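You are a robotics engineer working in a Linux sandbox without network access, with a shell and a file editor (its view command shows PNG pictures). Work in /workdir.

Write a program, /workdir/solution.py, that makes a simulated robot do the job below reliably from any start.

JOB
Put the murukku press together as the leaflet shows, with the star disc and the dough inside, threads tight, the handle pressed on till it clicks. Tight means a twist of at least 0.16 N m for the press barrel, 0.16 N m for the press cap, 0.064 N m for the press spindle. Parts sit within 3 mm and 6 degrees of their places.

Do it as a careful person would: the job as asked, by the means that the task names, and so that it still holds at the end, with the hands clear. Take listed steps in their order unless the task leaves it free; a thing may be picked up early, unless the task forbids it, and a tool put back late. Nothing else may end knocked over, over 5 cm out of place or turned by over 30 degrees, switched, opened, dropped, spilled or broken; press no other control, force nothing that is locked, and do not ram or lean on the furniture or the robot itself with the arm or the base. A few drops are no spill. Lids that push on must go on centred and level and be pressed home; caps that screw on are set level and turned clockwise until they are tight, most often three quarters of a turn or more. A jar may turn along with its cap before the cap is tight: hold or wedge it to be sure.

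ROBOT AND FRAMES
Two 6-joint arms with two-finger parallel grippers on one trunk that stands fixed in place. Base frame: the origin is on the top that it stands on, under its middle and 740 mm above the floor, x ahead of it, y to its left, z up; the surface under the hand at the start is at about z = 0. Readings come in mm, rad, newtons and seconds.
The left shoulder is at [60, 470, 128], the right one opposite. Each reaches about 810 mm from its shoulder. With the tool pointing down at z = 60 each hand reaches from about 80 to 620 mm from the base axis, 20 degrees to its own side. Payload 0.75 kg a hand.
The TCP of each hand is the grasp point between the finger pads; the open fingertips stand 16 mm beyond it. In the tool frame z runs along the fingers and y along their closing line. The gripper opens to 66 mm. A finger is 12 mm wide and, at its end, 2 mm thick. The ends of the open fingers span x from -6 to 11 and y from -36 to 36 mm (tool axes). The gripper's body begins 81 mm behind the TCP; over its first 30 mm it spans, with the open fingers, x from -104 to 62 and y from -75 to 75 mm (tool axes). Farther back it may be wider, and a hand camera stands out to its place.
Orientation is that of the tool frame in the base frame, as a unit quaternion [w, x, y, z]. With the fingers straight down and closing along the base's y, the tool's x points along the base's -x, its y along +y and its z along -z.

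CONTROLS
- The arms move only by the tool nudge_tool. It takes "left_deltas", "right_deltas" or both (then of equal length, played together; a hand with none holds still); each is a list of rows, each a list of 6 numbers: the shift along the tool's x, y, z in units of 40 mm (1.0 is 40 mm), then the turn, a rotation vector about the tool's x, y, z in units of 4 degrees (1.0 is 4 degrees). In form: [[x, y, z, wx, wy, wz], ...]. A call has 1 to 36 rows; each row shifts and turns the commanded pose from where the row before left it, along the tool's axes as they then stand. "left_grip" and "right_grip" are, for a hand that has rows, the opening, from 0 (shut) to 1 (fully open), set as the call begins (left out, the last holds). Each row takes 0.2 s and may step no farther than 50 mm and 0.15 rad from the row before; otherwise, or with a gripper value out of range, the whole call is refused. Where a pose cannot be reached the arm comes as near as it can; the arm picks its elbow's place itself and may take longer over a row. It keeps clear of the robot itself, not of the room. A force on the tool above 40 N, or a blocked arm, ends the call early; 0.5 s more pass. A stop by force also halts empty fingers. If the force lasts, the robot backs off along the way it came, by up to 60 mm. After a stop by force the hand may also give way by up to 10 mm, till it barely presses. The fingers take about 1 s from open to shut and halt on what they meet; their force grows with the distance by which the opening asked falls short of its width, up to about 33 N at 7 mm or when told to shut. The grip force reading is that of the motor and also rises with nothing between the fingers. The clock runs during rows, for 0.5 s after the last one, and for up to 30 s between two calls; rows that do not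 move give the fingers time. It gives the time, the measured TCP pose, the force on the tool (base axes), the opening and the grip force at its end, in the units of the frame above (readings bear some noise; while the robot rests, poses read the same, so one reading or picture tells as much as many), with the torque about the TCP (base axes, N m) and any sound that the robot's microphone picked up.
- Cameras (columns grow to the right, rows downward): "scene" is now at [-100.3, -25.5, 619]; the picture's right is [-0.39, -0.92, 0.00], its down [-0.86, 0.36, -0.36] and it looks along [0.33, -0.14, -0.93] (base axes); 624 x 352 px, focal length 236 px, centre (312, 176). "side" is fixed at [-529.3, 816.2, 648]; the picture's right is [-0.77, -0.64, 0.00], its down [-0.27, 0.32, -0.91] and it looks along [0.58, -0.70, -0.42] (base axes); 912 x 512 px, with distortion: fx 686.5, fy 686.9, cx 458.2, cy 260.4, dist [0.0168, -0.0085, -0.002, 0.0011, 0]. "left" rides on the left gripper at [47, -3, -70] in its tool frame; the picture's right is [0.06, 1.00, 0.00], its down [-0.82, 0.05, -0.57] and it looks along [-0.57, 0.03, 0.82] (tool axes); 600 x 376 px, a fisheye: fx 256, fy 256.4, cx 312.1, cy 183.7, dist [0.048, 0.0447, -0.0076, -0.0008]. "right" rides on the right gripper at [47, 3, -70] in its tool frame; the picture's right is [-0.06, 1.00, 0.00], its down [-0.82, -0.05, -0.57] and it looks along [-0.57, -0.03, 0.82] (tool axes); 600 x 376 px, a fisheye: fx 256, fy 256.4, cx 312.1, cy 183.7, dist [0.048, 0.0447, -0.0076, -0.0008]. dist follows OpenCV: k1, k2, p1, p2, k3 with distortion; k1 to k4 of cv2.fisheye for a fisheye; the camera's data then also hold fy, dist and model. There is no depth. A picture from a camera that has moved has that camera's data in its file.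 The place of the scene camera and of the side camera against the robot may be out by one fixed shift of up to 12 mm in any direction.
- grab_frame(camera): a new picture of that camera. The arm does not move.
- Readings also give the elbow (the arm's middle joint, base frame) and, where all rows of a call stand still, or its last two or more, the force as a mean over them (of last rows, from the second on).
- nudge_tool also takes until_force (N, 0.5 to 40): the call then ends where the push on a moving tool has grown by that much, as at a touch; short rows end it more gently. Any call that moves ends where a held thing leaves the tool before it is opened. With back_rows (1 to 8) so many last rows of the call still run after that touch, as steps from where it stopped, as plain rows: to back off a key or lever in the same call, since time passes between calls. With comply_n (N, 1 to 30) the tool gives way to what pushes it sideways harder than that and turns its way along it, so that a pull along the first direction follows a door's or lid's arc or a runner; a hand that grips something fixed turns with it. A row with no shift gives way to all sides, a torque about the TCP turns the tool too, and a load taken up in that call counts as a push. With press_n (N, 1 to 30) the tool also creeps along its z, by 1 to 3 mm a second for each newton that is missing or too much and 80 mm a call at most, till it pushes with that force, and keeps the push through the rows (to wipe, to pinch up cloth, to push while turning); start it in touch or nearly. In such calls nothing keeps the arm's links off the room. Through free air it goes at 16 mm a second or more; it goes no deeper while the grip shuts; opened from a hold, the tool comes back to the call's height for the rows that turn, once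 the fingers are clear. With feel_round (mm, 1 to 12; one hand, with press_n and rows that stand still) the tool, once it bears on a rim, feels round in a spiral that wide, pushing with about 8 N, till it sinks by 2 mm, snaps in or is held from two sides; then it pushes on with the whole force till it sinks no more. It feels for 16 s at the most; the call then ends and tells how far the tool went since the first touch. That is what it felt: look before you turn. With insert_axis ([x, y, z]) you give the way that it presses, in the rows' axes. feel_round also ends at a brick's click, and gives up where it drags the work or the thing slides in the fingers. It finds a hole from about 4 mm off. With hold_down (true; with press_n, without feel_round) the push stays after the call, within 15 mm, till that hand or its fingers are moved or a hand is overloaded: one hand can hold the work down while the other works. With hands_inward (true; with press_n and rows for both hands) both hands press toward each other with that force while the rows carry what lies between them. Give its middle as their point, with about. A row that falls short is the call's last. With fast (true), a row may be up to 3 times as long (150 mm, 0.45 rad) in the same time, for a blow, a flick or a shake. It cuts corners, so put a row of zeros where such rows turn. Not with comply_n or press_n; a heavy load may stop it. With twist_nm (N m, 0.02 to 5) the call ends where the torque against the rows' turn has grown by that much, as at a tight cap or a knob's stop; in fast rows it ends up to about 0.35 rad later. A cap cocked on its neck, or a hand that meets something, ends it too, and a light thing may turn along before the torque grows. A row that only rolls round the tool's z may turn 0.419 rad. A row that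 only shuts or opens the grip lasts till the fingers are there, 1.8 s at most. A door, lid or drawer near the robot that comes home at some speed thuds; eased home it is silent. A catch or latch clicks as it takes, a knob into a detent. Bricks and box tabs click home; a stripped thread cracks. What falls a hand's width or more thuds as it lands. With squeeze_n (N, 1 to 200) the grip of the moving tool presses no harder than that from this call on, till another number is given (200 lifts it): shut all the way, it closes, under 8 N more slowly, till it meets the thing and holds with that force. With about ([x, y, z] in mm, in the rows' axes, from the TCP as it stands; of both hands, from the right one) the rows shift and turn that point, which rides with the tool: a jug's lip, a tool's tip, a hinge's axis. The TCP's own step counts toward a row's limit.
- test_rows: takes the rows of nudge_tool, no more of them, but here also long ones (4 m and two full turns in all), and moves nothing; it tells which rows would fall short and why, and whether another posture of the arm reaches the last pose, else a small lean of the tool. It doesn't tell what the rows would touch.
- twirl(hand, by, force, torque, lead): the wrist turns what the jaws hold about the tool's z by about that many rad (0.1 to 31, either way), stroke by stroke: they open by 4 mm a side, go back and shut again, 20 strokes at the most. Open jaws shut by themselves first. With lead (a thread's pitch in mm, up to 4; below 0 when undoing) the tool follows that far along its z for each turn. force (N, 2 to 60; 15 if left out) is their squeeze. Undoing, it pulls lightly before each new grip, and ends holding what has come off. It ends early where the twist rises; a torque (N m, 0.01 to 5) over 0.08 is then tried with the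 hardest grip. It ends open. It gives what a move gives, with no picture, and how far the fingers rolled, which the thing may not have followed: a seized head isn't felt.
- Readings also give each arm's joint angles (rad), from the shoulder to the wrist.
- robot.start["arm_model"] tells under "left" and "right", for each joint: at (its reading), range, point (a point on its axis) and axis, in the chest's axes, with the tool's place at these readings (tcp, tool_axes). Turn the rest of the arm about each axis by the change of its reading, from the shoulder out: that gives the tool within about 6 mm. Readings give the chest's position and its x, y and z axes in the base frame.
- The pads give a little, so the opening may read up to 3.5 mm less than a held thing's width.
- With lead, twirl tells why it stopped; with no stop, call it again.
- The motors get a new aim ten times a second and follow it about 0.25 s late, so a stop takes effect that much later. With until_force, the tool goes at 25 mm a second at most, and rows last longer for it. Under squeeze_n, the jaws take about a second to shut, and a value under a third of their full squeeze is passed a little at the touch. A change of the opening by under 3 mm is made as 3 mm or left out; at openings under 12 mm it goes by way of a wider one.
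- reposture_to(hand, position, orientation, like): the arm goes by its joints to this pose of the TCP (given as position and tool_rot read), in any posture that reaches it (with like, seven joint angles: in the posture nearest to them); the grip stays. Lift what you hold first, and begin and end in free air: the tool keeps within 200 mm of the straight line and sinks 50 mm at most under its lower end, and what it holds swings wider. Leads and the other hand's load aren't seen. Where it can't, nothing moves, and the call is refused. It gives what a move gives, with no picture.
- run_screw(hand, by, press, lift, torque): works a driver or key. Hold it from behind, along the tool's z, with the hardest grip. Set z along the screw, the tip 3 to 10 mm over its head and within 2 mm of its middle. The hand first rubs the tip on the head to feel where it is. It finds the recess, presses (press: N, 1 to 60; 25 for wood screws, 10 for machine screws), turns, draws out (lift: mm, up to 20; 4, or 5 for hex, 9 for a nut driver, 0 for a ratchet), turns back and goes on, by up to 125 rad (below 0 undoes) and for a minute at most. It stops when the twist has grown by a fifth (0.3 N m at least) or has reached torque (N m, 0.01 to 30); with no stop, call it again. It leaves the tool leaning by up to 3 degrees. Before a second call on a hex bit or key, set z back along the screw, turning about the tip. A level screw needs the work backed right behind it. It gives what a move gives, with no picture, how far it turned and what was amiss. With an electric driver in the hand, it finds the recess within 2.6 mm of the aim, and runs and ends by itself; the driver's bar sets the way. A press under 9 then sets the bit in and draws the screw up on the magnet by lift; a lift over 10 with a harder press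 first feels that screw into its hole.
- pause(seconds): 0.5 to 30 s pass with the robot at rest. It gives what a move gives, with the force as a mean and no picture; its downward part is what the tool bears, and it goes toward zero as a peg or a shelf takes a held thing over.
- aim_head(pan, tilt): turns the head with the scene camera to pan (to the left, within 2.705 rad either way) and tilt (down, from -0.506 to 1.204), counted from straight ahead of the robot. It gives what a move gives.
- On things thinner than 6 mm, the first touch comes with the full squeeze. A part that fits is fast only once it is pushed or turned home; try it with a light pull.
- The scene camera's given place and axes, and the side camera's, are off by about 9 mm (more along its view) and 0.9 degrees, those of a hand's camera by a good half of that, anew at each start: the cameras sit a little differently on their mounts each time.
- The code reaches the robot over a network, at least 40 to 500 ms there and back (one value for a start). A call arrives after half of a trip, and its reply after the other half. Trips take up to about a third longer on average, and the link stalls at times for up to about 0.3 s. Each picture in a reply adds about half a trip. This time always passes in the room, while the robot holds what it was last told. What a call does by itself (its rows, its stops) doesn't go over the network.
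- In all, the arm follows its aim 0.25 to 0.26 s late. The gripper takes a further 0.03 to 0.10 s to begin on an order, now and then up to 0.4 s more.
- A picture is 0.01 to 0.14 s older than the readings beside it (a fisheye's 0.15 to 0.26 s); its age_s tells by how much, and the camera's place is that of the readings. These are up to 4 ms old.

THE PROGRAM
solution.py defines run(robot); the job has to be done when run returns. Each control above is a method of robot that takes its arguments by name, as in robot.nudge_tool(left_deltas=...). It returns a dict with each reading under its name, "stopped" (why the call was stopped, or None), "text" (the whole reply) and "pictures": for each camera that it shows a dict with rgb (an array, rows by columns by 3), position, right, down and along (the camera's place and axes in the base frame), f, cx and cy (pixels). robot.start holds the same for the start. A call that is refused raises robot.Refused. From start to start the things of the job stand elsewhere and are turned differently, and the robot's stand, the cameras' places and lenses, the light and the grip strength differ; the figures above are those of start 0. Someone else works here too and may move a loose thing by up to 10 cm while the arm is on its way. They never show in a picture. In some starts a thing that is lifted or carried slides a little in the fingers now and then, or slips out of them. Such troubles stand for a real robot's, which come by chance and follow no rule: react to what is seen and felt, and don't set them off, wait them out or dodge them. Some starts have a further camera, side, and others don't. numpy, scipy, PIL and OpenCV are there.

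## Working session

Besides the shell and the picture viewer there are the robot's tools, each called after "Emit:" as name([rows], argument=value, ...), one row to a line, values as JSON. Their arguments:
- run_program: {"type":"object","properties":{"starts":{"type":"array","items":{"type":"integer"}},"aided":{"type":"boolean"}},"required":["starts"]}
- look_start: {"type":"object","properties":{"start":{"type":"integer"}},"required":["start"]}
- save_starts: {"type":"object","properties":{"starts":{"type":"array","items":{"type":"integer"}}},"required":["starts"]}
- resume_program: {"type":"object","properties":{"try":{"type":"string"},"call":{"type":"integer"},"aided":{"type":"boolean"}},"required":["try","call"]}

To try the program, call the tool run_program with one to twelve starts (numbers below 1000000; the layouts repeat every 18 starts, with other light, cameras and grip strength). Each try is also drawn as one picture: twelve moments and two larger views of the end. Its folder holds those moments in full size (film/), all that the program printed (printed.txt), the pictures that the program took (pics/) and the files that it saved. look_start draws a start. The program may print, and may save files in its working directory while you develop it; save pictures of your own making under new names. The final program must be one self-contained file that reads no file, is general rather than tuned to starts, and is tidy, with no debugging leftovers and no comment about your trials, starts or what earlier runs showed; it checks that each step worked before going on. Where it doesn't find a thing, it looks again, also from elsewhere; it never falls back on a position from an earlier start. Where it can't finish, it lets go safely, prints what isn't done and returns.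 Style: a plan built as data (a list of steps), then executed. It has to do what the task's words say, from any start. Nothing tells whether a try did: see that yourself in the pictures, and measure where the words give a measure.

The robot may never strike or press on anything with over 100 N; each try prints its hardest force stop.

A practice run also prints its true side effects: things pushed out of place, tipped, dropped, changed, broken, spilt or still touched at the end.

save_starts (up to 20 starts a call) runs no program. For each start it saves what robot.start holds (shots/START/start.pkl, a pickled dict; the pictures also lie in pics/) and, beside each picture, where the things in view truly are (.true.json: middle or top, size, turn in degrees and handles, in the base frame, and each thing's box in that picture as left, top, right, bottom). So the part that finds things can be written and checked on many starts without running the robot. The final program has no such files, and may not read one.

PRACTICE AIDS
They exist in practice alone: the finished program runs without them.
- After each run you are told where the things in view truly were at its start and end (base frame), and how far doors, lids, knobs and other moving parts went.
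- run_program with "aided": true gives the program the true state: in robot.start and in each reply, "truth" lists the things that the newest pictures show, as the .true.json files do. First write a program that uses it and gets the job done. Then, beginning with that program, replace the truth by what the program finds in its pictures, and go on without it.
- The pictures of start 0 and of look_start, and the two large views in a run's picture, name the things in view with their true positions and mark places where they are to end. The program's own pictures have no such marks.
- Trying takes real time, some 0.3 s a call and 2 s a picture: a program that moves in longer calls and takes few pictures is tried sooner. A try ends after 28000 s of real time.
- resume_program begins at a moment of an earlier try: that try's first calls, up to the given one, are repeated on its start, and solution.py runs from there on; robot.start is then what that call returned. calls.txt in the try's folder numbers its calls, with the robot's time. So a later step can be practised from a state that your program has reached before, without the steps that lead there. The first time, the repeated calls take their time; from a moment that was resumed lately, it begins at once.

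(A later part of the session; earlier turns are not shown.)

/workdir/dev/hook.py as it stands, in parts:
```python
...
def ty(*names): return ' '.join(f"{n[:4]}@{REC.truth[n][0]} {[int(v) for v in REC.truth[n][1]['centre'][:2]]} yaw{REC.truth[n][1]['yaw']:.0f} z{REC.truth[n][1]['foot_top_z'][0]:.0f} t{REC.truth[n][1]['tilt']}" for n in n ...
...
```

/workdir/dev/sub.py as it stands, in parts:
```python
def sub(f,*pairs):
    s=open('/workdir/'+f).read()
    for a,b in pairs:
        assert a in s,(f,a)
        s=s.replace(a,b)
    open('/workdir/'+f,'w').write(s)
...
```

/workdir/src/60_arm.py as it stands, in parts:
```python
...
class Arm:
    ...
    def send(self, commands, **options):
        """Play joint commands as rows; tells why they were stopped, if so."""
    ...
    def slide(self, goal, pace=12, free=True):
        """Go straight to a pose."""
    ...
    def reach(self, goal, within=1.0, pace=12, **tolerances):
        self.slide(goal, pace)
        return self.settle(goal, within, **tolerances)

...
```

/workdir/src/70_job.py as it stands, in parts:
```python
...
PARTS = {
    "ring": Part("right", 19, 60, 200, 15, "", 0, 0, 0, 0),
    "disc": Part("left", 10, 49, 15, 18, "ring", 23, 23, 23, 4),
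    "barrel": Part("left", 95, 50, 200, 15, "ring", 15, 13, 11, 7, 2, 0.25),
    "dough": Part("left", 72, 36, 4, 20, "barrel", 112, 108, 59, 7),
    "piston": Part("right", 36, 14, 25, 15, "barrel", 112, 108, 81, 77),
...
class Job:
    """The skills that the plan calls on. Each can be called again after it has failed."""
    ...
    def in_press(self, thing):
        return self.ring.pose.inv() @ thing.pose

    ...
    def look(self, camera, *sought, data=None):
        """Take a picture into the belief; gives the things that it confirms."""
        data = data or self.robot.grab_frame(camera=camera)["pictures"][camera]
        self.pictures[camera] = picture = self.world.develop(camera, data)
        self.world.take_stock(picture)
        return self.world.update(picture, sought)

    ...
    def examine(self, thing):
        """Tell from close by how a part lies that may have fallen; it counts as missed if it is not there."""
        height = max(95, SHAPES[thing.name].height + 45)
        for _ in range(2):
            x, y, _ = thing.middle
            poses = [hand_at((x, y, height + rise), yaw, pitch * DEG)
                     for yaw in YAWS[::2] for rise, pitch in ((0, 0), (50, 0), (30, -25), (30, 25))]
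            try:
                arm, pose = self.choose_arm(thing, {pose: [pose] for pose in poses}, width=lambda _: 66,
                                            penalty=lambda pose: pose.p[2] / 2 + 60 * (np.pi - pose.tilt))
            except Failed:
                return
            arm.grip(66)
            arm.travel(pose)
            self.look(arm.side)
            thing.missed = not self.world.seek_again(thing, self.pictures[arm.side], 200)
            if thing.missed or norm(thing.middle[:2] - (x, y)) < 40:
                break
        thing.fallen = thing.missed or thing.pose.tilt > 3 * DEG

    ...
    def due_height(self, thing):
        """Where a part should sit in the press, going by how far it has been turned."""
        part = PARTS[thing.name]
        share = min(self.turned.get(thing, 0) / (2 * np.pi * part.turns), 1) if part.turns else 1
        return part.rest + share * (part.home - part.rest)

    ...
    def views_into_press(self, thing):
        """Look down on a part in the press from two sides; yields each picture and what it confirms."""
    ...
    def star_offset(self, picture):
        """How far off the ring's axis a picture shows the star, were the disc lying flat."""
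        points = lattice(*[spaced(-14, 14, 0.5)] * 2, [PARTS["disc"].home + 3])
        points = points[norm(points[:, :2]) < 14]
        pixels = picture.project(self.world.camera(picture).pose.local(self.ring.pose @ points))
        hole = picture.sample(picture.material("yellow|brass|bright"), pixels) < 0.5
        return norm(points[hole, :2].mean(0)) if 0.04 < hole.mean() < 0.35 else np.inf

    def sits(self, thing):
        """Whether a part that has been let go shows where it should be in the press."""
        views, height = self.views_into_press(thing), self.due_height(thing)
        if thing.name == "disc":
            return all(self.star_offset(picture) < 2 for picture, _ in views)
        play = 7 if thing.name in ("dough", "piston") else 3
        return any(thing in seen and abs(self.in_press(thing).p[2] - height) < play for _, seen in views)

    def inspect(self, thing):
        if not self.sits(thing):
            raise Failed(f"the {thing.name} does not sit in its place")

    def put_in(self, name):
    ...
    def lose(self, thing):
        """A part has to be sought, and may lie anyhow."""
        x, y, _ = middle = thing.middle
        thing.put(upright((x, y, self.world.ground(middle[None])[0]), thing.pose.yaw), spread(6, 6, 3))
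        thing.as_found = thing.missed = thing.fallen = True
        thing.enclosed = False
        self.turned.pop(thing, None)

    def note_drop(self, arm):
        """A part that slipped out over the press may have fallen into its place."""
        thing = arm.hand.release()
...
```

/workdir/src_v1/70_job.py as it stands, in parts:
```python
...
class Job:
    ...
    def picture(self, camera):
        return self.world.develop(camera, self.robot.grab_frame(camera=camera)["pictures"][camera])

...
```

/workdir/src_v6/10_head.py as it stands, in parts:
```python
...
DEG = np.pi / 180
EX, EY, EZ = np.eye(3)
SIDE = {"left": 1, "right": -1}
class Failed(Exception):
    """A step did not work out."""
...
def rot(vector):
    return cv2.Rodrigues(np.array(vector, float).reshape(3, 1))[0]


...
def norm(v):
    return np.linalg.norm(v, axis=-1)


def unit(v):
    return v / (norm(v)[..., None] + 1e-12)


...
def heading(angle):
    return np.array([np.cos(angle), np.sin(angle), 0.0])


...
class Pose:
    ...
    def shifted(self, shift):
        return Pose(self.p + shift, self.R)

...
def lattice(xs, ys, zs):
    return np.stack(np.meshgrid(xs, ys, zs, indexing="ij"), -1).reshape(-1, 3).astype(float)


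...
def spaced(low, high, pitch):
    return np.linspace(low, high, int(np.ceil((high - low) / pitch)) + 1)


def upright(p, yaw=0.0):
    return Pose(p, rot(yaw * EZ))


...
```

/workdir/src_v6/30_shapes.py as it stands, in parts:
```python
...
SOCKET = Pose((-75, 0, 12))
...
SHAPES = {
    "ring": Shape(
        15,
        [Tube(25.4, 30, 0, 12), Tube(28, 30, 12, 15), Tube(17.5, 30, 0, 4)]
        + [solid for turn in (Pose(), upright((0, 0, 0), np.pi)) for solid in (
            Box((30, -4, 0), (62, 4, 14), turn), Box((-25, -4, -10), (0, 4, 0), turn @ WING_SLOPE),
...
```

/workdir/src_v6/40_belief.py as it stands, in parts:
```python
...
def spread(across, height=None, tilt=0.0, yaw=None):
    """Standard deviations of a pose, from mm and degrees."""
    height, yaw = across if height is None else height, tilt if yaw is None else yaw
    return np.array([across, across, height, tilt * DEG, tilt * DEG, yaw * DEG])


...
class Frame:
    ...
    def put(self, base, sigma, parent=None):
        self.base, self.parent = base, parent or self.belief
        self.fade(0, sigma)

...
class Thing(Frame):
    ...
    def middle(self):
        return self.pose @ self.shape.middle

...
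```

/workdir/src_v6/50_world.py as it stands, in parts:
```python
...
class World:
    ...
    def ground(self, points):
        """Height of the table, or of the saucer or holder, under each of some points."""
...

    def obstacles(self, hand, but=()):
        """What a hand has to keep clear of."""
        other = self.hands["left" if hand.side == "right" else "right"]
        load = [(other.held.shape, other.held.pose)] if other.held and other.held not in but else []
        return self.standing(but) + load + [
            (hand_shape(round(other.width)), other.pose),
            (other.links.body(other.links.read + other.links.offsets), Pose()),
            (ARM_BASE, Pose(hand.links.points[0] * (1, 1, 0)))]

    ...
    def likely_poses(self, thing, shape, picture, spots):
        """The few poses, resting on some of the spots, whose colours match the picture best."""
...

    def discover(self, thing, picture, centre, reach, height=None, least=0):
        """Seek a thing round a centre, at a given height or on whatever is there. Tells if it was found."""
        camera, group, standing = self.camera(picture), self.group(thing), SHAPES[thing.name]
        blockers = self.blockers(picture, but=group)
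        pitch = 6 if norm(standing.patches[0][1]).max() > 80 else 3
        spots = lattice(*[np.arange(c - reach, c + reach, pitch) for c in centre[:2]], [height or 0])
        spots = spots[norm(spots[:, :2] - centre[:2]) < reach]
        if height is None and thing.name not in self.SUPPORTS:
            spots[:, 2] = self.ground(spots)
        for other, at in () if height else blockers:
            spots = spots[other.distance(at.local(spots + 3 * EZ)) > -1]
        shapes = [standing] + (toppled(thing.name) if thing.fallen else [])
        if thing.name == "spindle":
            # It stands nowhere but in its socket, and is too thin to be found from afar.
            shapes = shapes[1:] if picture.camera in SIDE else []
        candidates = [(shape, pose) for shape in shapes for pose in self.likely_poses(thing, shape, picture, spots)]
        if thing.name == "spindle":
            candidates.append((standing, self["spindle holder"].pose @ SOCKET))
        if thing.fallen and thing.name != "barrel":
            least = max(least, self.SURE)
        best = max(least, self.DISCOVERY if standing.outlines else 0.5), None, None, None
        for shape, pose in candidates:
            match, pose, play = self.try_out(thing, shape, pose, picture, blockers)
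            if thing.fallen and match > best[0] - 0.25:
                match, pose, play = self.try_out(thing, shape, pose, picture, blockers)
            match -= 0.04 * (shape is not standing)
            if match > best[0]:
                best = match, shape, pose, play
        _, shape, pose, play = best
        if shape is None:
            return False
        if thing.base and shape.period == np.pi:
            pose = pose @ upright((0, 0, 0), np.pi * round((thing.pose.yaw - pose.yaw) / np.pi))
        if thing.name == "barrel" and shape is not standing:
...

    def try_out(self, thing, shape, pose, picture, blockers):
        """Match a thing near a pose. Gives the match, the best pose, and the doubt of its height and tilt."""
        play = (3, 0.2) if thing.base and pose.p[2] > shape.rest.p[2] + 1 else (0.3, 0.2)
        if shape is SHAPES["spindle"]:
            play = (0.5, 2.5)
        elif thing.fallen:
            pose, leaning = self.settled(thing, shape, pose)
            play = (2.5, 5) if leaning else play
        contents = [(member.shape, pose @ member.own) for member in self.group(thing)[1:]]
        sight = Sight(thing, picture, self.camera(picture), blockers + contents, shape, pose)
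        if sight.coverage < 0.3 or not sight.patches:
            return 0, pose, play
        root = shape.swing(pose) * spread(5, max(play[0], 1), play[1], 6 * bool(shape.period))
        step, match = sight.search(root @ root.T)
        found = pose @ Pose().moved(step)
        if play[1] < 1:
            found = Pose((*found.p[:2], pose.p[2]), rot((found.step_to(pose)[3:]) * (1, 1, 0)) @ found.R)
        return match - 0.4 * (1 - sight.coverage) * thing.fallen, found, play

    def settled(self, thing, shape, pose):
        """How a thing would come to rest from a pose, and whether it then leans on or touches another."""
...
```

```bash
cd /workdir && cat dev/show.sh; dev/show.sh 042_start45 234 275 230; ls runs/042_start45/*.pkl; cat dev/d2.py
```

```text
#!/bin/bash
# show.sh run from to [width]
awk -v a=$2 -v b=$3 '{n=-1; if($1 ~ /^[0-9]+$/) n=$1+0; else if($1=="LOOK"){split($2,x,"_"); n=x[1]+0} else if($1==">>>") n=substr($2,2)+0; if(n>=a&&n<=b) print}' $(ls -d /workdir/runs/$1* | head -1)/calls.log | sed -E 's/ (discH|spinH|sauc):[0-9.]+//g; s/ t=\[[^]]*\]//; s/nudge //; s/squeeze_n/sq/; s/^   LOOK /  L/' | cut -c1-${4:-230}
234 {right: 1, right_grip: 0.0, sq: 25} t=538.8 p=[-12.0,-217.5,37.2] f=[0.8,0.2,1.7] w=12.6 g=23.8 
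235 {right: 2} t=540.0 p=[-12.0,-217.5,37.2] f=[1.2,-0.1,1.7] w=12.6 g=23.5 
236 {right: 14} t=543.6 p=[-12.0,-219.5,96.1] f=[-0.2,-0.4,-1.3] w=12.6 g=23.1 
  L237_right d=0.1/0.1 pist:0.81[-0.2,-1.7,-0.5]
>>> @237 pick_up piston est[-202.5   69.2   58.3] t0.1 y-76 turned=0.00 | pist@237 [-9, -220] yaw-92 z59 t1 ring@237 [108, -41] yaw-104 z0 t0
>>> @237 fetch piston est[-202.5   69.2   58.3] t0.1 y-76 turned=0.00 | pist@237 [-9, -220] yaw-92 z59 t1 ring@237 [108, -41] yaw-104 z0 t0
  L238_scene d=0.1/0.0 hand:0.93[-0.3,-2.4,-0.4] barr:0.88[0.4,-1.8,-0.3] spin:0.91[0.0,-2.6,-0.6] ring:0.92[0.5,-2.0,0.2]
239 {right: 20} t=551.0 p=[105.9,-16.2,170.7] f=[-0.4,-3.2,-1.9] w=12.6 g=23.2 
  L240_right d=0.7/0.1 barr:0.91[0.4,-2.0,-0.3] pist:0.78[0.9,-2.1,-0.5]MOVED[0,0,9][0,0,0]
241 {right: 7} t=554.0 p=[105.4,-33.8,168.5] f=[0.0,0.6,-0.6] w=0.0 g=9.8 stopped in row 4 (right hand): the held thing left the tool; the commanded pose is now the measured one
>>> @241 put the piston onto the dough: the piston slipped out of the right hand
242 {right: 1, right_grip: 1.0, sq: 200} t=555.9 p=[105.3,-34.5,168.5] f=[0.3,-1.6,-0.9] w=65.5 g=0.0 
243 {right: 2} t=557.1 p=[105.3,-34.5,168.5] f=[-0.1,-1.0,0.2] w=65.5 g=0.0 
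244 {right: 6} t=559.2 p=[105.9,-13.4,164.4] f=[-1.3,-2.6,-1.3] w=65.5 g=0.1 
  L245_right d=1.1/0.1 barr:0.68[0.6,23.4,-0.2] MISS pist(m1.27,c1.0,f0.30) ring(m0.64,c0.4)
246 {right: 21} t=565.6 p=[128.6,-9.2,160.1] f=[-0.6,-0.8,-1.4] w=65.5 g=0.1 
  L247_right d=0.9/0.1 pist:0.36[0.9,-1.0,-34.3] barr:0.75[4.0,17.5,-0.1] hand:0.87[-0.2,-2.3,-0.4] MISS ring(m0.74,c0.4)
  L248_scene d=0.1/0.0 cap:0.73[-0.4,-1.8,-0.4] hand:0.93[-0.2,-2.3,-0.4] barr:0.58[-1.9,-0.1,-0.1] ring:0.57[-1.8,-0.3,0.2]MOVED[-6,-18,0][0,0,4] MISS pist(m0.59,c0.8)!
249 {right: 6} t=571.0 p=[127.3,-27.9,156.7] f=[1.0,3.1,0.7] w=65.5 g=0.1 
  L250_right d=0.2/0.1 hand:0.85[-0.2,-2.3,-0.4] MISS ring(m0.68,c0.4)! barr(m0.30,c1.0)! pist(m1.25,c1.0,f0.22)!
251 {right: 21} t=577.4 p=[102.0,-16.0,161.3] f=[-0.5,-1.3,-0.5] w=65.5 g=0.1 
  L252_right d=0.1/0.1 MISS barr(m0.91,c1.0,f0.27)! pist(m1.26,c1.0,f0.24)! ring(m0.67,c0.4)!
>>> @252 put the piston onto the dough: the piston does not sit in its place
  L253_scene d=0.1/0.0 cap:0.73[-0.5,-1.8,-0.4] hand:0.90[-0.3,-2.1,-0.4] ring:1.00[2.1,-3.2,0.2]MOVED[4,-3,0][0,0,-6]
254 {right: 11} t=583.2 p=[120.2,-18.6,159.3] f=[0.6,0.0,-0.4] w=65.5 g=0.1 
  L255_right d=0.3/0.1 MISS barr(m0.97,c1.0,f0.27)! pist(m1.28,c1.0,f0.26)! ring(m0.66,c0.4)!
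256 {right: 14} t=588.2 p=[130.9,-33.7,157.7] f=[-1.1,-0.6,-0.2] w=65.5 g=0.1 
  L257_right d=0.3/0.1 hand:0.90[-0.1,-2.2,-0.4] MISS barr(m0.45,c1.0)! pist(m1.24,c1.0,f0.29)! ring(m0.59,c0.3)!
>>> @257 put the piston onto the dough: the piston does not sit in its place
  L258_scene d=0.1/0.0 cap:0.71[-0.5,-1.9,-0.4] hand:0.91[-0.2,-2.2,-0.4] ring:0.88[1.1,-2.1,0.2] spin:0.73[0.1,-2.5,-0.6] MISS barr(m0.73,c0.8)! pist(m0.86,c0.7,f0.31)!
259 {right: 11} t=594.5 p=[122.3,-22.9,159.5] f=[-0.8,0.3,-1.1] w=65.5 g=0.2 
  L260_right d=0.5/0.4 spin:0.86[0.1,-2.6,-0.6] MISS barr(m0.41,c1.0)! pist(m1.28,c1.0,f0.29)! ring(m0.68,c0.4)!
261 {right: 23} t=601.4 p=[90.2,-22.0,157.6] f=[-0.5,-1.3,-1.1] w=65.5 g=0.1 
  L262_right d=0.4/0.2 MISS barr(m0.71,c1.0)! pist(m1.27,c1.0,f0.24)! ring(m0.65,c0.3)!
>>> @262 put the piston onto the dough: the piston does not sit in its place
  L263_scene d=0.1/0.0 cap:0.71[-0.5,-1.9,-0.4] ring:0.94[2.9,-0.8,0.2]
264 {right: 11} t=607.3 p=[83.6,-27.1,158.5] f=[-0.4,1.8,-0.7] w=65.5 g=0.1 
  L265_right d=0.3/0.2 MISS barr(m0.89,c1.0,f0.33)! pist(m1.26,c1.0,f0.21)! ring(m0.97,c0.3)!
266 {right: 15} t=612.5 p=[84.9,-48.7,158.1] f=[-0.3,0.1,-0.4] w=65.5 g=0.0 
  L267_right d=0.4/0.1 hand:0.98[-0.2,-2.3,-0.4] MISS barr(m0.37,c1.0)! pist(m1.29,c1.0,f0.24)! ring(m0.41,c0.4)!
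>>> @267 put the piston onto the dough: the piston does not sit in its place
  L268_scene d=0.1/0.0 cap:0.76[-0.6,-1.9,-0.4] ring:0.94[2.0,-2.9,0.2]MOVED[-1,-2,0][0,0,-4]
269 {right: 11} t=618.3 p=[90.9,-60.4,159.3] f=[-0.1,0.0,-0.2] w=65.5 g=0.0 
  L270_right d=0.4/0.2 cap:0.76[-0.6,-2.0,-0.4] spin:0.89[0.0,-2.6,-0.6] MISS barr(m0.83,c1.0,f0.13)! pist(m1.10,c1.0,f0.15)! ring(m0.60,c0.4)!
271 {right: 36} t=628.0 p=[113.2,-56.3,160.8] f=[-0.1,-0.6,-0.4] w=65.5 g=0.1 
272 {right: 29} t=634.6 p=[125.6,-57.6,160.6] f=[0.0,-0.2,0.5] w=65.5 g=0.1 
  L273_right d=0.1/0.1 spin:0.85[0.0,-2.6,-0.6] hand:0.91[-0.2,-2.4,-0.4] MISS barr(m0.49,c1.0)! pist(m1.13,c1.0,f0.15)! ring(m0.48,c0.4)!
>>> @273 put the piston onto the dough: the piston does not sit in its place
  L274_scene d=0.1/0.0 cap:0.75[-0.6,-2.0,-0.5] hand:0.91[-0.3,-2.4,-0.4] barr:0.62[0.6,-1.5,-0.1] ring:0.84[0.6,-1.8,0.2] MISS pist(m0.75,c0.7)!
275 {right: 11} t=640.9 p=[130.9,-45.7,158.8] f=[-1.1,-0.5,-0.8] w=65.5 g=0.2 
runs/042_start45/calls.pkl
runs/042_start45/state_0.pkl
runs/042_start45/state_10.pkl
runs/042_start45/state_119.pkl
runs/042_start45/state_180.pkl
runs/042_start45/state_19.pkl
runs/042_start45/state_217.pkl
runs/042_start45/state_221.pkl
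runs/042_start45/state_85.pkl
# practice only: let chosen parts go once on their first way, to exercise the recovery
DROP=['barrel','dough','cap','spindle','handle','disc','piston']
_drive=Arm.drive; _bring=Job.bring; _armed=[]
def _bring2(self,arm,thing):
    if thing.name in DROP: DROP.remove(thing.name); _armed.append(arm)
    return _bring(self,arm,thing)
def _drive2(self,path,free=True):
    if self not in _armed or len(path)<8: return _drive(self,path,free)
    _armed.clear(); rng=np.random.default_rng(int(abs(self.links.read[0])*1e5)); k=int(rng.uniform(.1,.5)*len(path)); t=self.hand.held
    _drive(self,path[:k+1],False); q=self.links.read; self.hand.held=None
    self.send([self.command+(path[k+1]-q)*s for s in (.4,.8,1,1)],**{self.side+'_grip':1.0})
    self.hand.held,self.hand.held_width=t,np.inf
    raise Failed(f'TEST DROP {t.name} from {t.pose.p.round()}')
Job.bring=_bring2; Arm.drive=_drive2
```

```bash
cd /workdir && grep -H "slipped out" runs/*/printed.txt | grep -v TEST | sed 's#/printed.txt##' | cut -c1-150; echo; for f in $(grep -l "slipped out" runs/*/printed.txt); do d=$(dirname $f); grep -q "TEST" $f && continue; grep -B3 -A0 "left the tool" $d/calls.log | grep -v ">>>" | sed -E 's/ (discH|spinH|sauc):[0-9.]+//g' | cut -c1-170 | sed "s#^#$(basename $d) #"; done | head -120
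```

```text
runs/024_start0:@271 set the cap onto the barrel: the cap slipped out of the right hand
runs/024_start0:@369 set the spindle into the cap: the spindle slipped out of the right hand
runs/024_start13:@58 lay the star disc into the ring: the disc slipped out of the left hand
runs/025_start0:@444 set the handle onto the spindle: the handle slipped out of the right hand
runs/025_start13:@26 stand the ring where both hands reach it: the ring slipped out of the right hand
runs/025_start13:@110 set the barrel into the ring: the barrel slipped out of the left hand
runs/026_start1:@232 set the cap onto the barrel: the cap slipped out of the right hand
runs/026_start10:@269 set the cap onto the barrel: the cap slipped out of the right hand
runs/026_start4:@26 stand the ring where both hands reach it: the ring slipped out of the right hand
runs/026_start6:@136 tighten the barrel: the barrel slipped out of the right hand
runs/028_start12:@154 put the dough into the barrel: the dough slipped out of the left hand
runs/028_start16:@247 set the cap onto the barrel: the cap slipped out of the right hand
runs/029_start0:@288 put the dough into the barrel: the dough slipped out of the left hand
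runs/031_start19:@547 the dough slipped out of the left hand
runs/031_start24:@135 the barrel slipped out of the right hand
runs/039_start37:@54 set the barrel into the ring: the barrel slipped out of the left hand
runs/039_start38:@192 put the dough into the barrel: the dough slipped out of the left hand
runs/039_start39:@441 set the handle onto the spindle: the handle slipped out of the right hand
runs/039_start43:@312 set the spindle into the cap: the spindle slipped out of the right hand
runs/042_start45:@38 lay the star disc into the ring: the disc slipped out of the left hand
runs/042_start45:@241 put the piston onto the dough: the piston slipped out of the right hand

024_start0    LOOK 269_right d=0.0/0.0 cap:0.83[-2.1,1.4,0.3]
024_start0    LOOK 270_scene d=0.1/0.0 hand:0.94[-0.6,0.8,-0.3] barr:0.64[-0.8,1.6,-0.5] spin:0.90[-0.3,0.7,-0.3] ring:1.00[-0.6,1.4,0.2]
024_start0 271 nudge {right: 36} t=510.7 p=[9.8,-293.0,56.5] f=[-0.2,-1.4,-0.5] t=[0.06,0.03,0.02] w=10.8 g=0.1 stopped in row 6 (right hand): the held thing left the tool; the comm
024_start0 --
024_start0    LOOK 366_right d=0.3/0.0 spin:0.66[-3.2,3.7,-0.5]
024_start0 367 nudge {right: 1, right_grip: 0.0, squeeze_n: 200} t=711.0 p=[262.2,-247.4,98.5] f=[-0.1,-0.6,0.6] t=[0.0,-0.09,-0.04] w=20.8 g=33.5 
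024_start0 368 nudge {right: 2} t=712.0 p=[262.2,-247.4,98.5] f=[0.4,-0.1,0.4] t=[0.01,-0.02,0.0] w=20.8 g=33.1 
024_start0 369 nudge {right: 12} t=714.2 p=[261.3,-248.5,135.4] f=[0.7,0.3,-1.8] t=[0.02,-0.03,0.01] w=0.0 g=25.9 stopped in row 9 (right hand): the held thing left the tool; the co
024_start13    LOOK 056_left d=0.3/0.0 disc:0.86[3.9,3.3,-0.5]
024_start13    LOOK 057_scene d=0.4/0.0 cap:0.78[3.3,1.9,-0.2] ring:0.94[3.6,1.7,0.1] hand:0.95[3.2,2.2,-0.2] pist:0.91[3.1,1.3,-0.6] barr:0.70[4.5,2.9,-0.5] doug:0.89[4.2,2.2,-0.1] 
024_start13 58 nudge {left: 26} t=111.0 p=[67.4,160.2,123.7] f=[0.3,2.8,-1.5] t=[0.01,0.01,-0.05] w=31.5 g=0.1 stopped in row 8 (left hand): the held thing left the tool; the command
025_start0    LOOK 442_right d=0.3/0.0 hand:0.98[0.1,1.0,0.3]
025_start0    LOOK 443_scene d=0.2/0.0 cap:0.74[-0.8,0.5,0.4] spin:0.83[-1.2,0.5,-0.1] ring:1.00[-0.9,0.5,0.5] MISS hand(m0.72,c0.5)
025_start0 444 nudge {right: 28} t=944.2 p=[187.3,-137.4,216.3] f=[0.1,-0.2,0.8] t=[-0.02,0.03,0.01] w=0.0 g=24.6 heard: thud | stopped in row 16 (right hand): the held thing left t
025_start13    LOOK 023_right d=0.1/0.0 ring:0.78[3.0,2.4,0.3]
025_start13 24 nudge {right: 1, right_grip: 0.0, squeeze_n: 200} t=58.1 p=[171.2,73.9,20.2] f=[0.1,3.3,2.0] t=[-0.01,0.17,0.02] w=59.3 g=32.7 
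025_start13 25 nudge {right: 2} t=59.1 p=[171.2,73.9,20.2] f=[0.7,2.8,1.1] t=[-0.01,0.14,0.02] w=59.3 g=32.9 
025_start13 26 nudge {right: 14} t=61.8 p=[172.0,72.8,75.1] f=[0.0,-0.5,-1.4] t=[0.03,0.01,0.03] w=0.2 g=0.0 stopped in row 10 (right hand): the held thing left the tool; the command
025_start13 --
025_start13 107 nudge {left: 5} t=195.8 p=[112.2,249.3,93.5] f=[-0.6,0.1,1.0] t=[0.07,0.03,0.01] w=66.0 g=0.0 
025_start13 108 nudge {left: 1, left_grip: 0.0, squeeze_n: 200} t=197.4 p=[112.5,248.9,93.5] f=[-0.7,0.3,-1.0] t=[-0.1,0.03,0.05] w=49.0 g=33.0 
025_start13 109 nudge {left: 2} t=198.4 p=[112.5,248.9,93.5] f=[-0.1,0.1,1.1] t=[-0.07,0.01,0.0] w=49.0 g=32.8 
025_start13 110 nudge {left: 14} t=201.2 p=[112.9,251.0,151.3] f=[-0.3,1.0,-2.4] t=[-0.03,-0.01,-0.03] w=20.2 g=0.1 stopped in row 13 (left hand): the held thing left the tool; the c
026_start1    LOOK 230_right d=0.8/0.1 cap:0.66[4.4,2.7,0.3] hand:0.99[5.0,3.1,-0.3] spin:0.90[4.9,2.7,-0.4] ring:0.93[2.8,1.5,0.5]
026_start1    LOOK 231_scene d=0.1/0.0 barr:0.67[2.9,2.0,-0.3] ring:0.97[2.9,1.6,0.5] spin:0.92[4.9,2.6,-0.4] cap:0.84[4.5,2.6,0.3]
026_start1 232 nudge {right: 36} t=459.1 p=[85.9,-113.8,141.5] f=[-0.6,-1.9,-0.5] t=[-0.01,0.01,-0.04] w=13.9 g=0.1 stopped in row 26 (right hand): the held thing left the tool; the
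026_start10    LOOK 266_right d=0.6/0.1 cap:0.77[1.1,0.7,0.0]
026_start10 267 nudge {right: 1, right_grip: 0.0, squeeze_n: 200} t=524.8 p=[-42.4,-246.1,19.0] f=[-0.6,1.0,0.0] t=[-0.07,-0.03,-0.03] w=57.9 g=32.0 
026_start10 268 nudge {right: 2} t=525.8 p=[-42.4,-246.1,19.0] f=[-0.9,0.4,-0.4] t=[-0.01,-0.01,0.02] w=57.9 g=31.6 
026_start10 269 nudge {right: 14} t=528.1 p=[-41.9,-247.7,68.8] f=[0.4,0.1,-2.0] t=[0.06,0.0,0.0] w=15.8 g=0.0 stopped in row 9 (right hand): the held thing left the tool; the comman
026_start4    LOOK 023_right d=0.2/0.0 ring:0.78[-4.8,2.9,0.5]
026_start4 24 nudge {right: 1, right_grip: 0.0, squeeze_n: 200} t=52.5 p=[183.8,-51.5,17.7] f=[-0.9,-0.6,0.9] t=[0.05,0.06,-0.02] w=59.4 g=32.8 
026_start4 25 nudge {right: 2} t=53.6 p=[183.8,-51.5,17.7] f=[-0.5,0.5,-0.4] t=[0.07,0.1,-0.01] w=59.4 g=33.2 
026_start4 26 nudge {right: 14} t=56.1 p=[185.3,-50.8,72.3] f=[-0.3,0.2,-1.5] t=[0.01,-0.02,0.0] w=10.2 g=0.0 stopped in row 10 (right hand): the held thing left the tool; the comma
026_start6 133 nudge {right: 5} t=313.4 p=[96.3,17.8,105.2] f=[1.5,-2.6,5.8] t=[0.12,0.2,0.01] w=49.6 g=30.1 
026_start6 134 nudge {right: 3, twist_nm: 0.12} t=315.2 p=[96.4,17.7,105.1] f=[1.4,-2.5,4.6] t=[0.06,0.22,0.07] w=49.6 g=29.3 
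026_start6 135 nudge {right: 36, twist_nm: 0.25} t=327.3 p=[90.3,18.6,103.8] f=[-1.3,-0.4,3.6] t=[0.0,0.03,0.36] w=48.7 g=27.0 
026_start6 136 nudge {right: 36, twist_nm: 0.25} t=334.0 p=[91.1,16.5,101.1] f=[0.3,0.3,1.5] t=[0.0,-0.06,0.07] w=6.2 g=0.1 stopped in row 31 (right hand): the held thing left the t
028_start12 151 nudge {left: 5} t=373.5 p=[168.2,312.1,75.3] f=[-1.1,1.3,-0.2] t=[0.02,0.0,0.01] w=62.0 g=0.0 
028_start12 152 nudge {left: 1, left_grip: 0.0, squeeze_n: 4} t=376.4 p=[168.3,311.9,75.3] f=[-1.0,-0.4,0.7] t=[0.05,0.01,0.0] w=34.3 g=8.8 
028_start12 153 nudge {left: 2} t=378.3 p=[168.3,311.8,75.3] f=[-0.1,-0.5,0.7] t=[0.06,0.0,0.0] w=32.4 g=4.9 
028_start12 154 nudge {left: 14} t=381.2 p=[168.1,311.1,134.5] f=[-0.2,-0.2,-1.4] t=[-0.01,-0.03,0.03] w=23.8 g=0.1 stopped in row 11 (left hand): the held thing left the tool; the c
028_start16    LOOK 245_right d=0.2/0.0 cap:0.74[2.3,-1.5,0.2]
028_start16    LOOK 246_scene d=0.1/0.0 barr:0.66[2.0,0.2,0.2] ring:0.79[1.9,0.1,0.5]
028_start16 247 nudge {right: 36} t=523.8 p=[119.3,-183.0,100.3] f=[-0.3,-2.7,0.4] t=[0.08,0.02,-0.01] w=14.6 g=0.1 stopped in row 8 (right hand): the held thing left the tool; the c
031_start19    LOOK 546_left d=0.4/0.1 doug:0.81[7.2,10.2,0.6] pist:0.99[7.8,7.4,-1.1] ring:0.83[6.4,10.4,1.1]
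031_start19 547 nudge {left: 21} t=1047.0 p=[152.5,266.6,234.5] f=[-0.1,-1.5,1.2] t=[-0.02,-0.04,0.03] w=19.8 g=0.1 heard: thud | stopped in row 18 (left hand): the held thing left t
031_start24 133 nudge {right: 1, right_grip: 0.0, squeeze_n: 200} t=269.7 p=[97.6,14.6,109.8] f=[0.9,1.2,1.1] t=[-0.12,0.03,-0.01] w=49.5 g=27.6 
031_start24 134 nudge {right: 2} t=270.9 p=[97.6,14.6,109.8] f=[0.7,0.9,1.7] t=[-0.12,0.02,0.03] w=49.5 g=28.0 
031_start24 135 nudge {right: 18} t=273.8 p=[96.8,12.4,159.7] f=[0.2,-1.5,-1.6] t=[0.02,0.0,-0.03] w=7.5 g=0.0 stopped in row 11 (right hand): the held thing left the tool; the comma
039_start37    LOOK 051_left d=0.2/0.1 barr:0.58[4.9,0.4,-0.8] ring:0.86[4.5,0.5,0.3]
039_start37 52 nudge {left: 1, left_grip: 0.0, squeeze_n: 200} t=101.0 p=[227.4,23.3,99.6] f=[-0.9,1.0,0.3] t=[-0.06,-0.05,-0.01] w=48.8 g=32.8 
039_start37 53 nudge {left: 2} t=102.1 p=[227.4,23.4,99.6] f=[-0.1,1.4,0.1] t=[-0.08,-0.02,0.01] w=48.8 g=32.6 
039_start37 54 nudge {left: 14} t=104.3 p=[228.1,24.4,146.5] f=[0.8,-0.2,-1.1] t=[-0.03,0.0,-0.02] w=5.8 g=0.0 stopped in row 9 (left hand): the held thing left the tool; the command
039_start38    LOOK 189_left d=0.3/0.0 doug:0.89[-1.1,-2.1,-0.2]
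039_start38 190 nudge {left: 1, left_grip: 0.0, squeeze_n: 4} t=441.3 p=[287.1,164.9,76.2] f=[-0.6,1.1,0.6] t=[-0.04,0.01,-0.03] w=35.1 g=7.7 
039_start38 191 nudge {left: 2} t=443.1 p=[286.8,165.3,76.0] f=[-0.3,2.1,1.1] t=[-0.03,-0.02,-0.01] w=32.8 g=3.7 
039_start38 192 nudge {left: 14} t=445.7 p=[287.9,164.1,123.9] f=[-1.0,-0.5,-0.8] t=[-0.03,-0.04,0.0] w=21.3 g=0.1 stopped in row 9 (left hand): the held thing left the tool; the com
039_start39    LOOK 440_scene d=0.2/0.0 cap:0.71[3.0,-2.3,0.5] spin:0.73[2.6,-2.3,-0.0] ring:0.97[2.9,-2.5,0.5] hand:0.89[4.6,-1.5,-0.5]
039_start39 441 nudge {right: 25} t=938.5 p=[215.0,-66.1,218.8] f=[-0.1,0.6,-0.6] t=[-0.01,0.0,-0.01] w=0.0 g=22.2 heard: thud | stopped in row 14 (right hand): the held thing left t
039_start43    LOOK 309_right d=0.2/0.1 spin:0.63[-2.7,1.6,-0.5] cap:0.94[-2.6,1.5,0.4] ring:0.81[-2.4,1.4,0.3]
039_start43 310 nudge {right: 1, right_grip: 0.0, squeeze_n: 200} t=673.0 p=[120.1,-154.4,99.1] f=[-0.3,-1.2,0.2] t=[0.0,-0.05,0.0] w=20.9 g=33.1 
039_start43 311 nudge {right: 2} t=674.0 p=[120.0,-154.5,99.1] f=[-0.5,-0.1,-0.8] t=[0.04,-0.07,-0.01] w=20.9 g=32.9 
039_start43 312 nudge {right: 14} t=676.2 p=[119.6,-154.4,143.6] f=[0.1,0.4,-1.2] t=[0.03,0.01,0.04] w=0.0 g=24.9 stopped in row 8 (right hand): the held thing left the tool; the com
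042_start45 35 nudge {left: 5} t=83.5 p=[66.7,209.4,36.5] f=[-0.7,1.2,1.1] t=[0.05,-0.03,0.01] w=65.9 g=0.2 
042_start45 36 nudge {left: 1, left_grip: 0.0, squeeze_n: 15} t=85.5 p=[67.6,209.1,36.3] f=[0.0,0.3,-0.7] t=[0.06,0.02,-0.01] w=48.5 g=12.7 
042_start45 37 nudge {left: 2} t=86.8 p=[67.6,209.1,36.3] f=[-0.6,-0.4,0.4] t=[0.07,0.03,0.0] w=48.5 g=12.6 
042_start45 38 nudge {left: 14} t=89.9 p=[66.0,209.7,94.3] f=[-1.0,-0.8,-1.1] t=[0.04,-0.01,0.01] w=31.1 g=0.1 stopped in row 11 (left hand): the held thing left the tool; the comman
042_start45 --
042_start45    LOOK 238_scene d=0.1/0.0 hand:0.93[-0.3,-2.4,-0.4] barr:0.88[0.4,-1.8,-0.3] spin:0.91[0.0,-2.6,-0.6] ring:0.92[0.5,-2.0,0.2]
042_start45 239 nudge {right: 20} t=551.0 p=[105.9,-16.2,170.7] f=[-0.4,-3.2,-1.9] t=[0.01,-0.01,0.02] w=12.6 g=23.2 
042_start45    LOOK 240_right d=0.7/0.1 barr:0.91[0.4,-2.0,-0.3] pist:0.78[0.9,-2.1,-0.5]MOVED[0,0,9][0,0,0]
042_start45 241 nudge {right: 7} t=554.0 p=[105.4,-33.8,168.5] f=[0.0,0.6,-0.6] t=[-0.06,-0.04,-0.04] w=0.0 g=9.8 stopped in row 4 (right hand): the held thing left the tool; the com
```

```bash
cd /workdir && rm -rf src_v7 && cp -r src src_v7 && python3 - <<'EOF'
import sys; sys.path.insert(0,'dev')
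from sub import *
sub('src/50_world.py',
('''    def obstacles(self, hand, but=()):''','''    def mouth(self, thing):
        """The middle of the press's open top, on which a dropped part may get caught, or None."""
        ring, barrel = self["ring"], self["barrel"]
        if thing is not ring and ring.base and self["cap"].parent is not ring:
            return barrel.top if barrel.parent is ring else ring.top
        return None

    def obstacles(self, hand, but=()):'''),
('''        candidates = [(shape, pose) for shape in shapes for pose in self.likely_poses(thing, shape, picture, spots)]
        if thing.name == "spindle":
            candidates.append((standing, self["spindle holder"].pose @ SOCKET))
''','''        candidates = [(shape, pose, None) for shape in shapes
                      for pose in self.likely_poses(thing, shape, picture, spots)]
        if thing.name == "spindle":
            candidates.append((standing, self["spindle holder"].pose @ SOCKET, (0.5, 2.5)))
        elif thing.fallen and picture.camera in SIDE:
            candidates += [(standing, pose, (4, 7)) for pose in self.perches(thing, picture)]
'''),
('''        for shape, pose in candidates:
            match, pose, play = self.try_out(thing, shape, pose, picture, blockers)
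            if thing.fallen and match > best[0] - 0.25:
                match, pose, play = self.try_out(thing, shape, pose, picture, blockers)
''','''        for shape, pose, known_play in candidates:
            match, pose, play = self.try_out(thing, shape, pose, known_play, picture, blockers)
            if thing.fallen and match > best[0] - 0.25:
                match, pose, play = self.try_out(thing, shape, pose, known_play, picture, blockers)
'''),
('''    def try_out(self, thing, shape, pose, picture, blockers):
        """Match a thing near a pose. Gives the match, the best pose, and the doubt of its height and tilt."""
        play = (3, 0.2) if thing.base and pose.p[2] > shape.rest.p[2] + 1 else (0.3, 0.2)
        if shape is SHAPES["spindle"]:
            play = (0.5, 2.5)
        elif thing.fallen:
            pose, leaning = self.settled(thing, shape, pose)
            play = (2.5, 5) if leaning else play
''','''    def try_out(self, thing, shape, pose, play, picture, blockers):
        """Match a thing near a pose. Gives the match, the best pose, and the play of its height and tilt."""
        if play is None:
            play = (3, 0.2) if thing.base and pose.p[2] > shape.rest.p[2] + 1 else (0.3, 0.2)
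            if thing.fallen:
                pose, leaning = self.settled(thing, shape, pose)
                play = (2.5, 5) if leaning else play
'''),
('''    def discover(self, thing, picture, centre, reach, height=None, least=0):''','''    def perches(self, thing, picture):
        """Likely poses of a part that is caught on the press's mouth, level or tipped in or out."""
        mouth, shape = self.mouth(thing), SHAPES[thing.name]
        if mouth is None:
            return
        spots = lattice(*[spaced(-30, 30, 3)] * 2, [0])
        for pose in self.likely_poses(thing, shape, picture, mouth + spots[norm(spots) < 30])[:2]:
            pivot, axis = pose @ shape.middle, unit(np.cross(EZ, pose.p - mouth))
            for tilt in (0, -15, 15, -30, 30):
                yield Pose(pivot - abs(tilt) / 5 * EZ, rot(tilt * DEG * axis)) @ pose.shifted(-pivot)

    def discover(self, thing, picture, centre, reach, height=None, least=0):'''))
sub('src/70_job.py',
('''        height = max(95, SHAPES[thing.name].height + 45)
        for _ in range(2):
            x, y, _ = thing.middle
''','''        for _ in range(2):
            x, y, z = thing.middle
            height = max(95, SHAPES[thing.name].height + 45) + (z > 70) * thing.pose.p[2]
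'''),
('''            if thing.missed or norm(thing.middle[:2] - (x, y)) < 40:''','''            if thing.missed or norm(thing.middle - (x, y, z)) < 40:'''),
('''        views, height = self.views_into_press(thing), self.due_height(thing)
        if thing.name == "disc":
            return all(self.star_offset(picture) < 2 for picture, _ in views)
        play = 7 if thing.name in ("dough", "piston") else 3
        return any(thing in seen and abs(self.in_press(thing).p[2] - height) < play for _, seen in views)

    def inspect(self, thing):
        if not self.sits(thing):
            raise Failed(f"the {thing.name} does not sit in its place")
''','''        views, height, before = self.views_into_press(thing), self.due_height(thing), self.ring.pose
        if thing.name == "disc":
            return all(self.star_offset(picture) < 2 for picture, _ in views)
        play = 7 if thing.name in ("dough", "piston") else 3
        for _, seen in views:
            if norm(self.ring.pose.p - before.p) > 12:
                # The press seems to stand elsewhere when the part lies beside its axis.
                self.ring.put(before, spread(4, 0.3, 0.2, 4))
            elif thing in seen and abs(self.in_press(thing).p[2] - height) < play:
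                return True
        return False

    def inspect(self, thing):
        for _ in range(2):
            if self.sits(thing):
                return
            self.look("scene")
        if thing.name != "handle":
            self.lose(thing)
        raise Failed(f"the {thing.name} does not sit in its place")
'''),
('''        x, y, _ = middle = thing.middle
        thing.put(upright((x, y, self.world.ground(middle[None])[0]), thing.pose.yaw), spread(6, 6, 3))
        thing.as_found = thing.missed = thing.fallen = True
        thing.enclosed = False
''','''        x, y, _ = middle = thing.middle
        thing.put(upright((x, y, self.world.ground(middle[None])[0]), thing.pose.yaw), spread(6, 6, 3))
        mouth = self.world.mouth(thing)
        if mouth is not None and norm((middle - mouth)[:2]) < 35:
            thing.base.p[2] = mouth[2]
        thing.as_found = thing.missed = thing.fallen = True
        thing.enclosed = False
'''))
EOF
cat > dev/d3.py <<'EOF'
# practice only: let chosen parts go once just over the press, off its axis, to exercise the recovery
DROP3={'barrel':(5,22),'dough':(6,24),'piston':(5,24),'cap':(4,24)}
_bring3=Job.bring
def _bring4(self,arm,thing):
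    goal=_bring3(self,arm,thing)
    if thing.name not in DROP3: return goal
    rng=np.random.default_rng(int(abs(arm.links.read[0])*1e6)); d=rng.uniform(*DROP3.pop(thing.name)); a=rng.uniform(0,7); h=rng.uniform(3,18)
    arm.slide(goal(PARTS[thing.name].entry+h)); arm.reach(goal(PARTS[thing.name].entry+h).shifted(d*heading(a)),2)
    arm.hand.held=None; arm.send([arm.command]*4,**{arm.side+'_grip':1.0}); arm.hand.held,arm.hand.held_width=thing,np.inf
    self.robot.grab_frame(camera='scene')
    raise Failed(f'TEST DROP {thing.name} d={d:.0f} h={h:.0f} -> {ty(thing.name,"ring")}')
Job.bring=_bring4
EOF
sed -i 's/\[x if .Traceback. in str(x) or .File. in str(x) else str(x)\[:90\] for x in a\]/[x if "Traceback" in str(x) or "File" in str(x) or "TEST" in str(x) else str(x)[:90] for x in a]/' dev/hook.py; grep -n "_bi.print" dev/hook.py; ./build.py dev/hook.py dev/d3.py && python3 -c "import solution"
```

```text
73:    _bi.print(f'@{REC.n}',*[x if "Traceback" in str(x) or "File" in str(x) or "TEST" in str(x) else str(x)[:90] for x in a]); note(*a)
```

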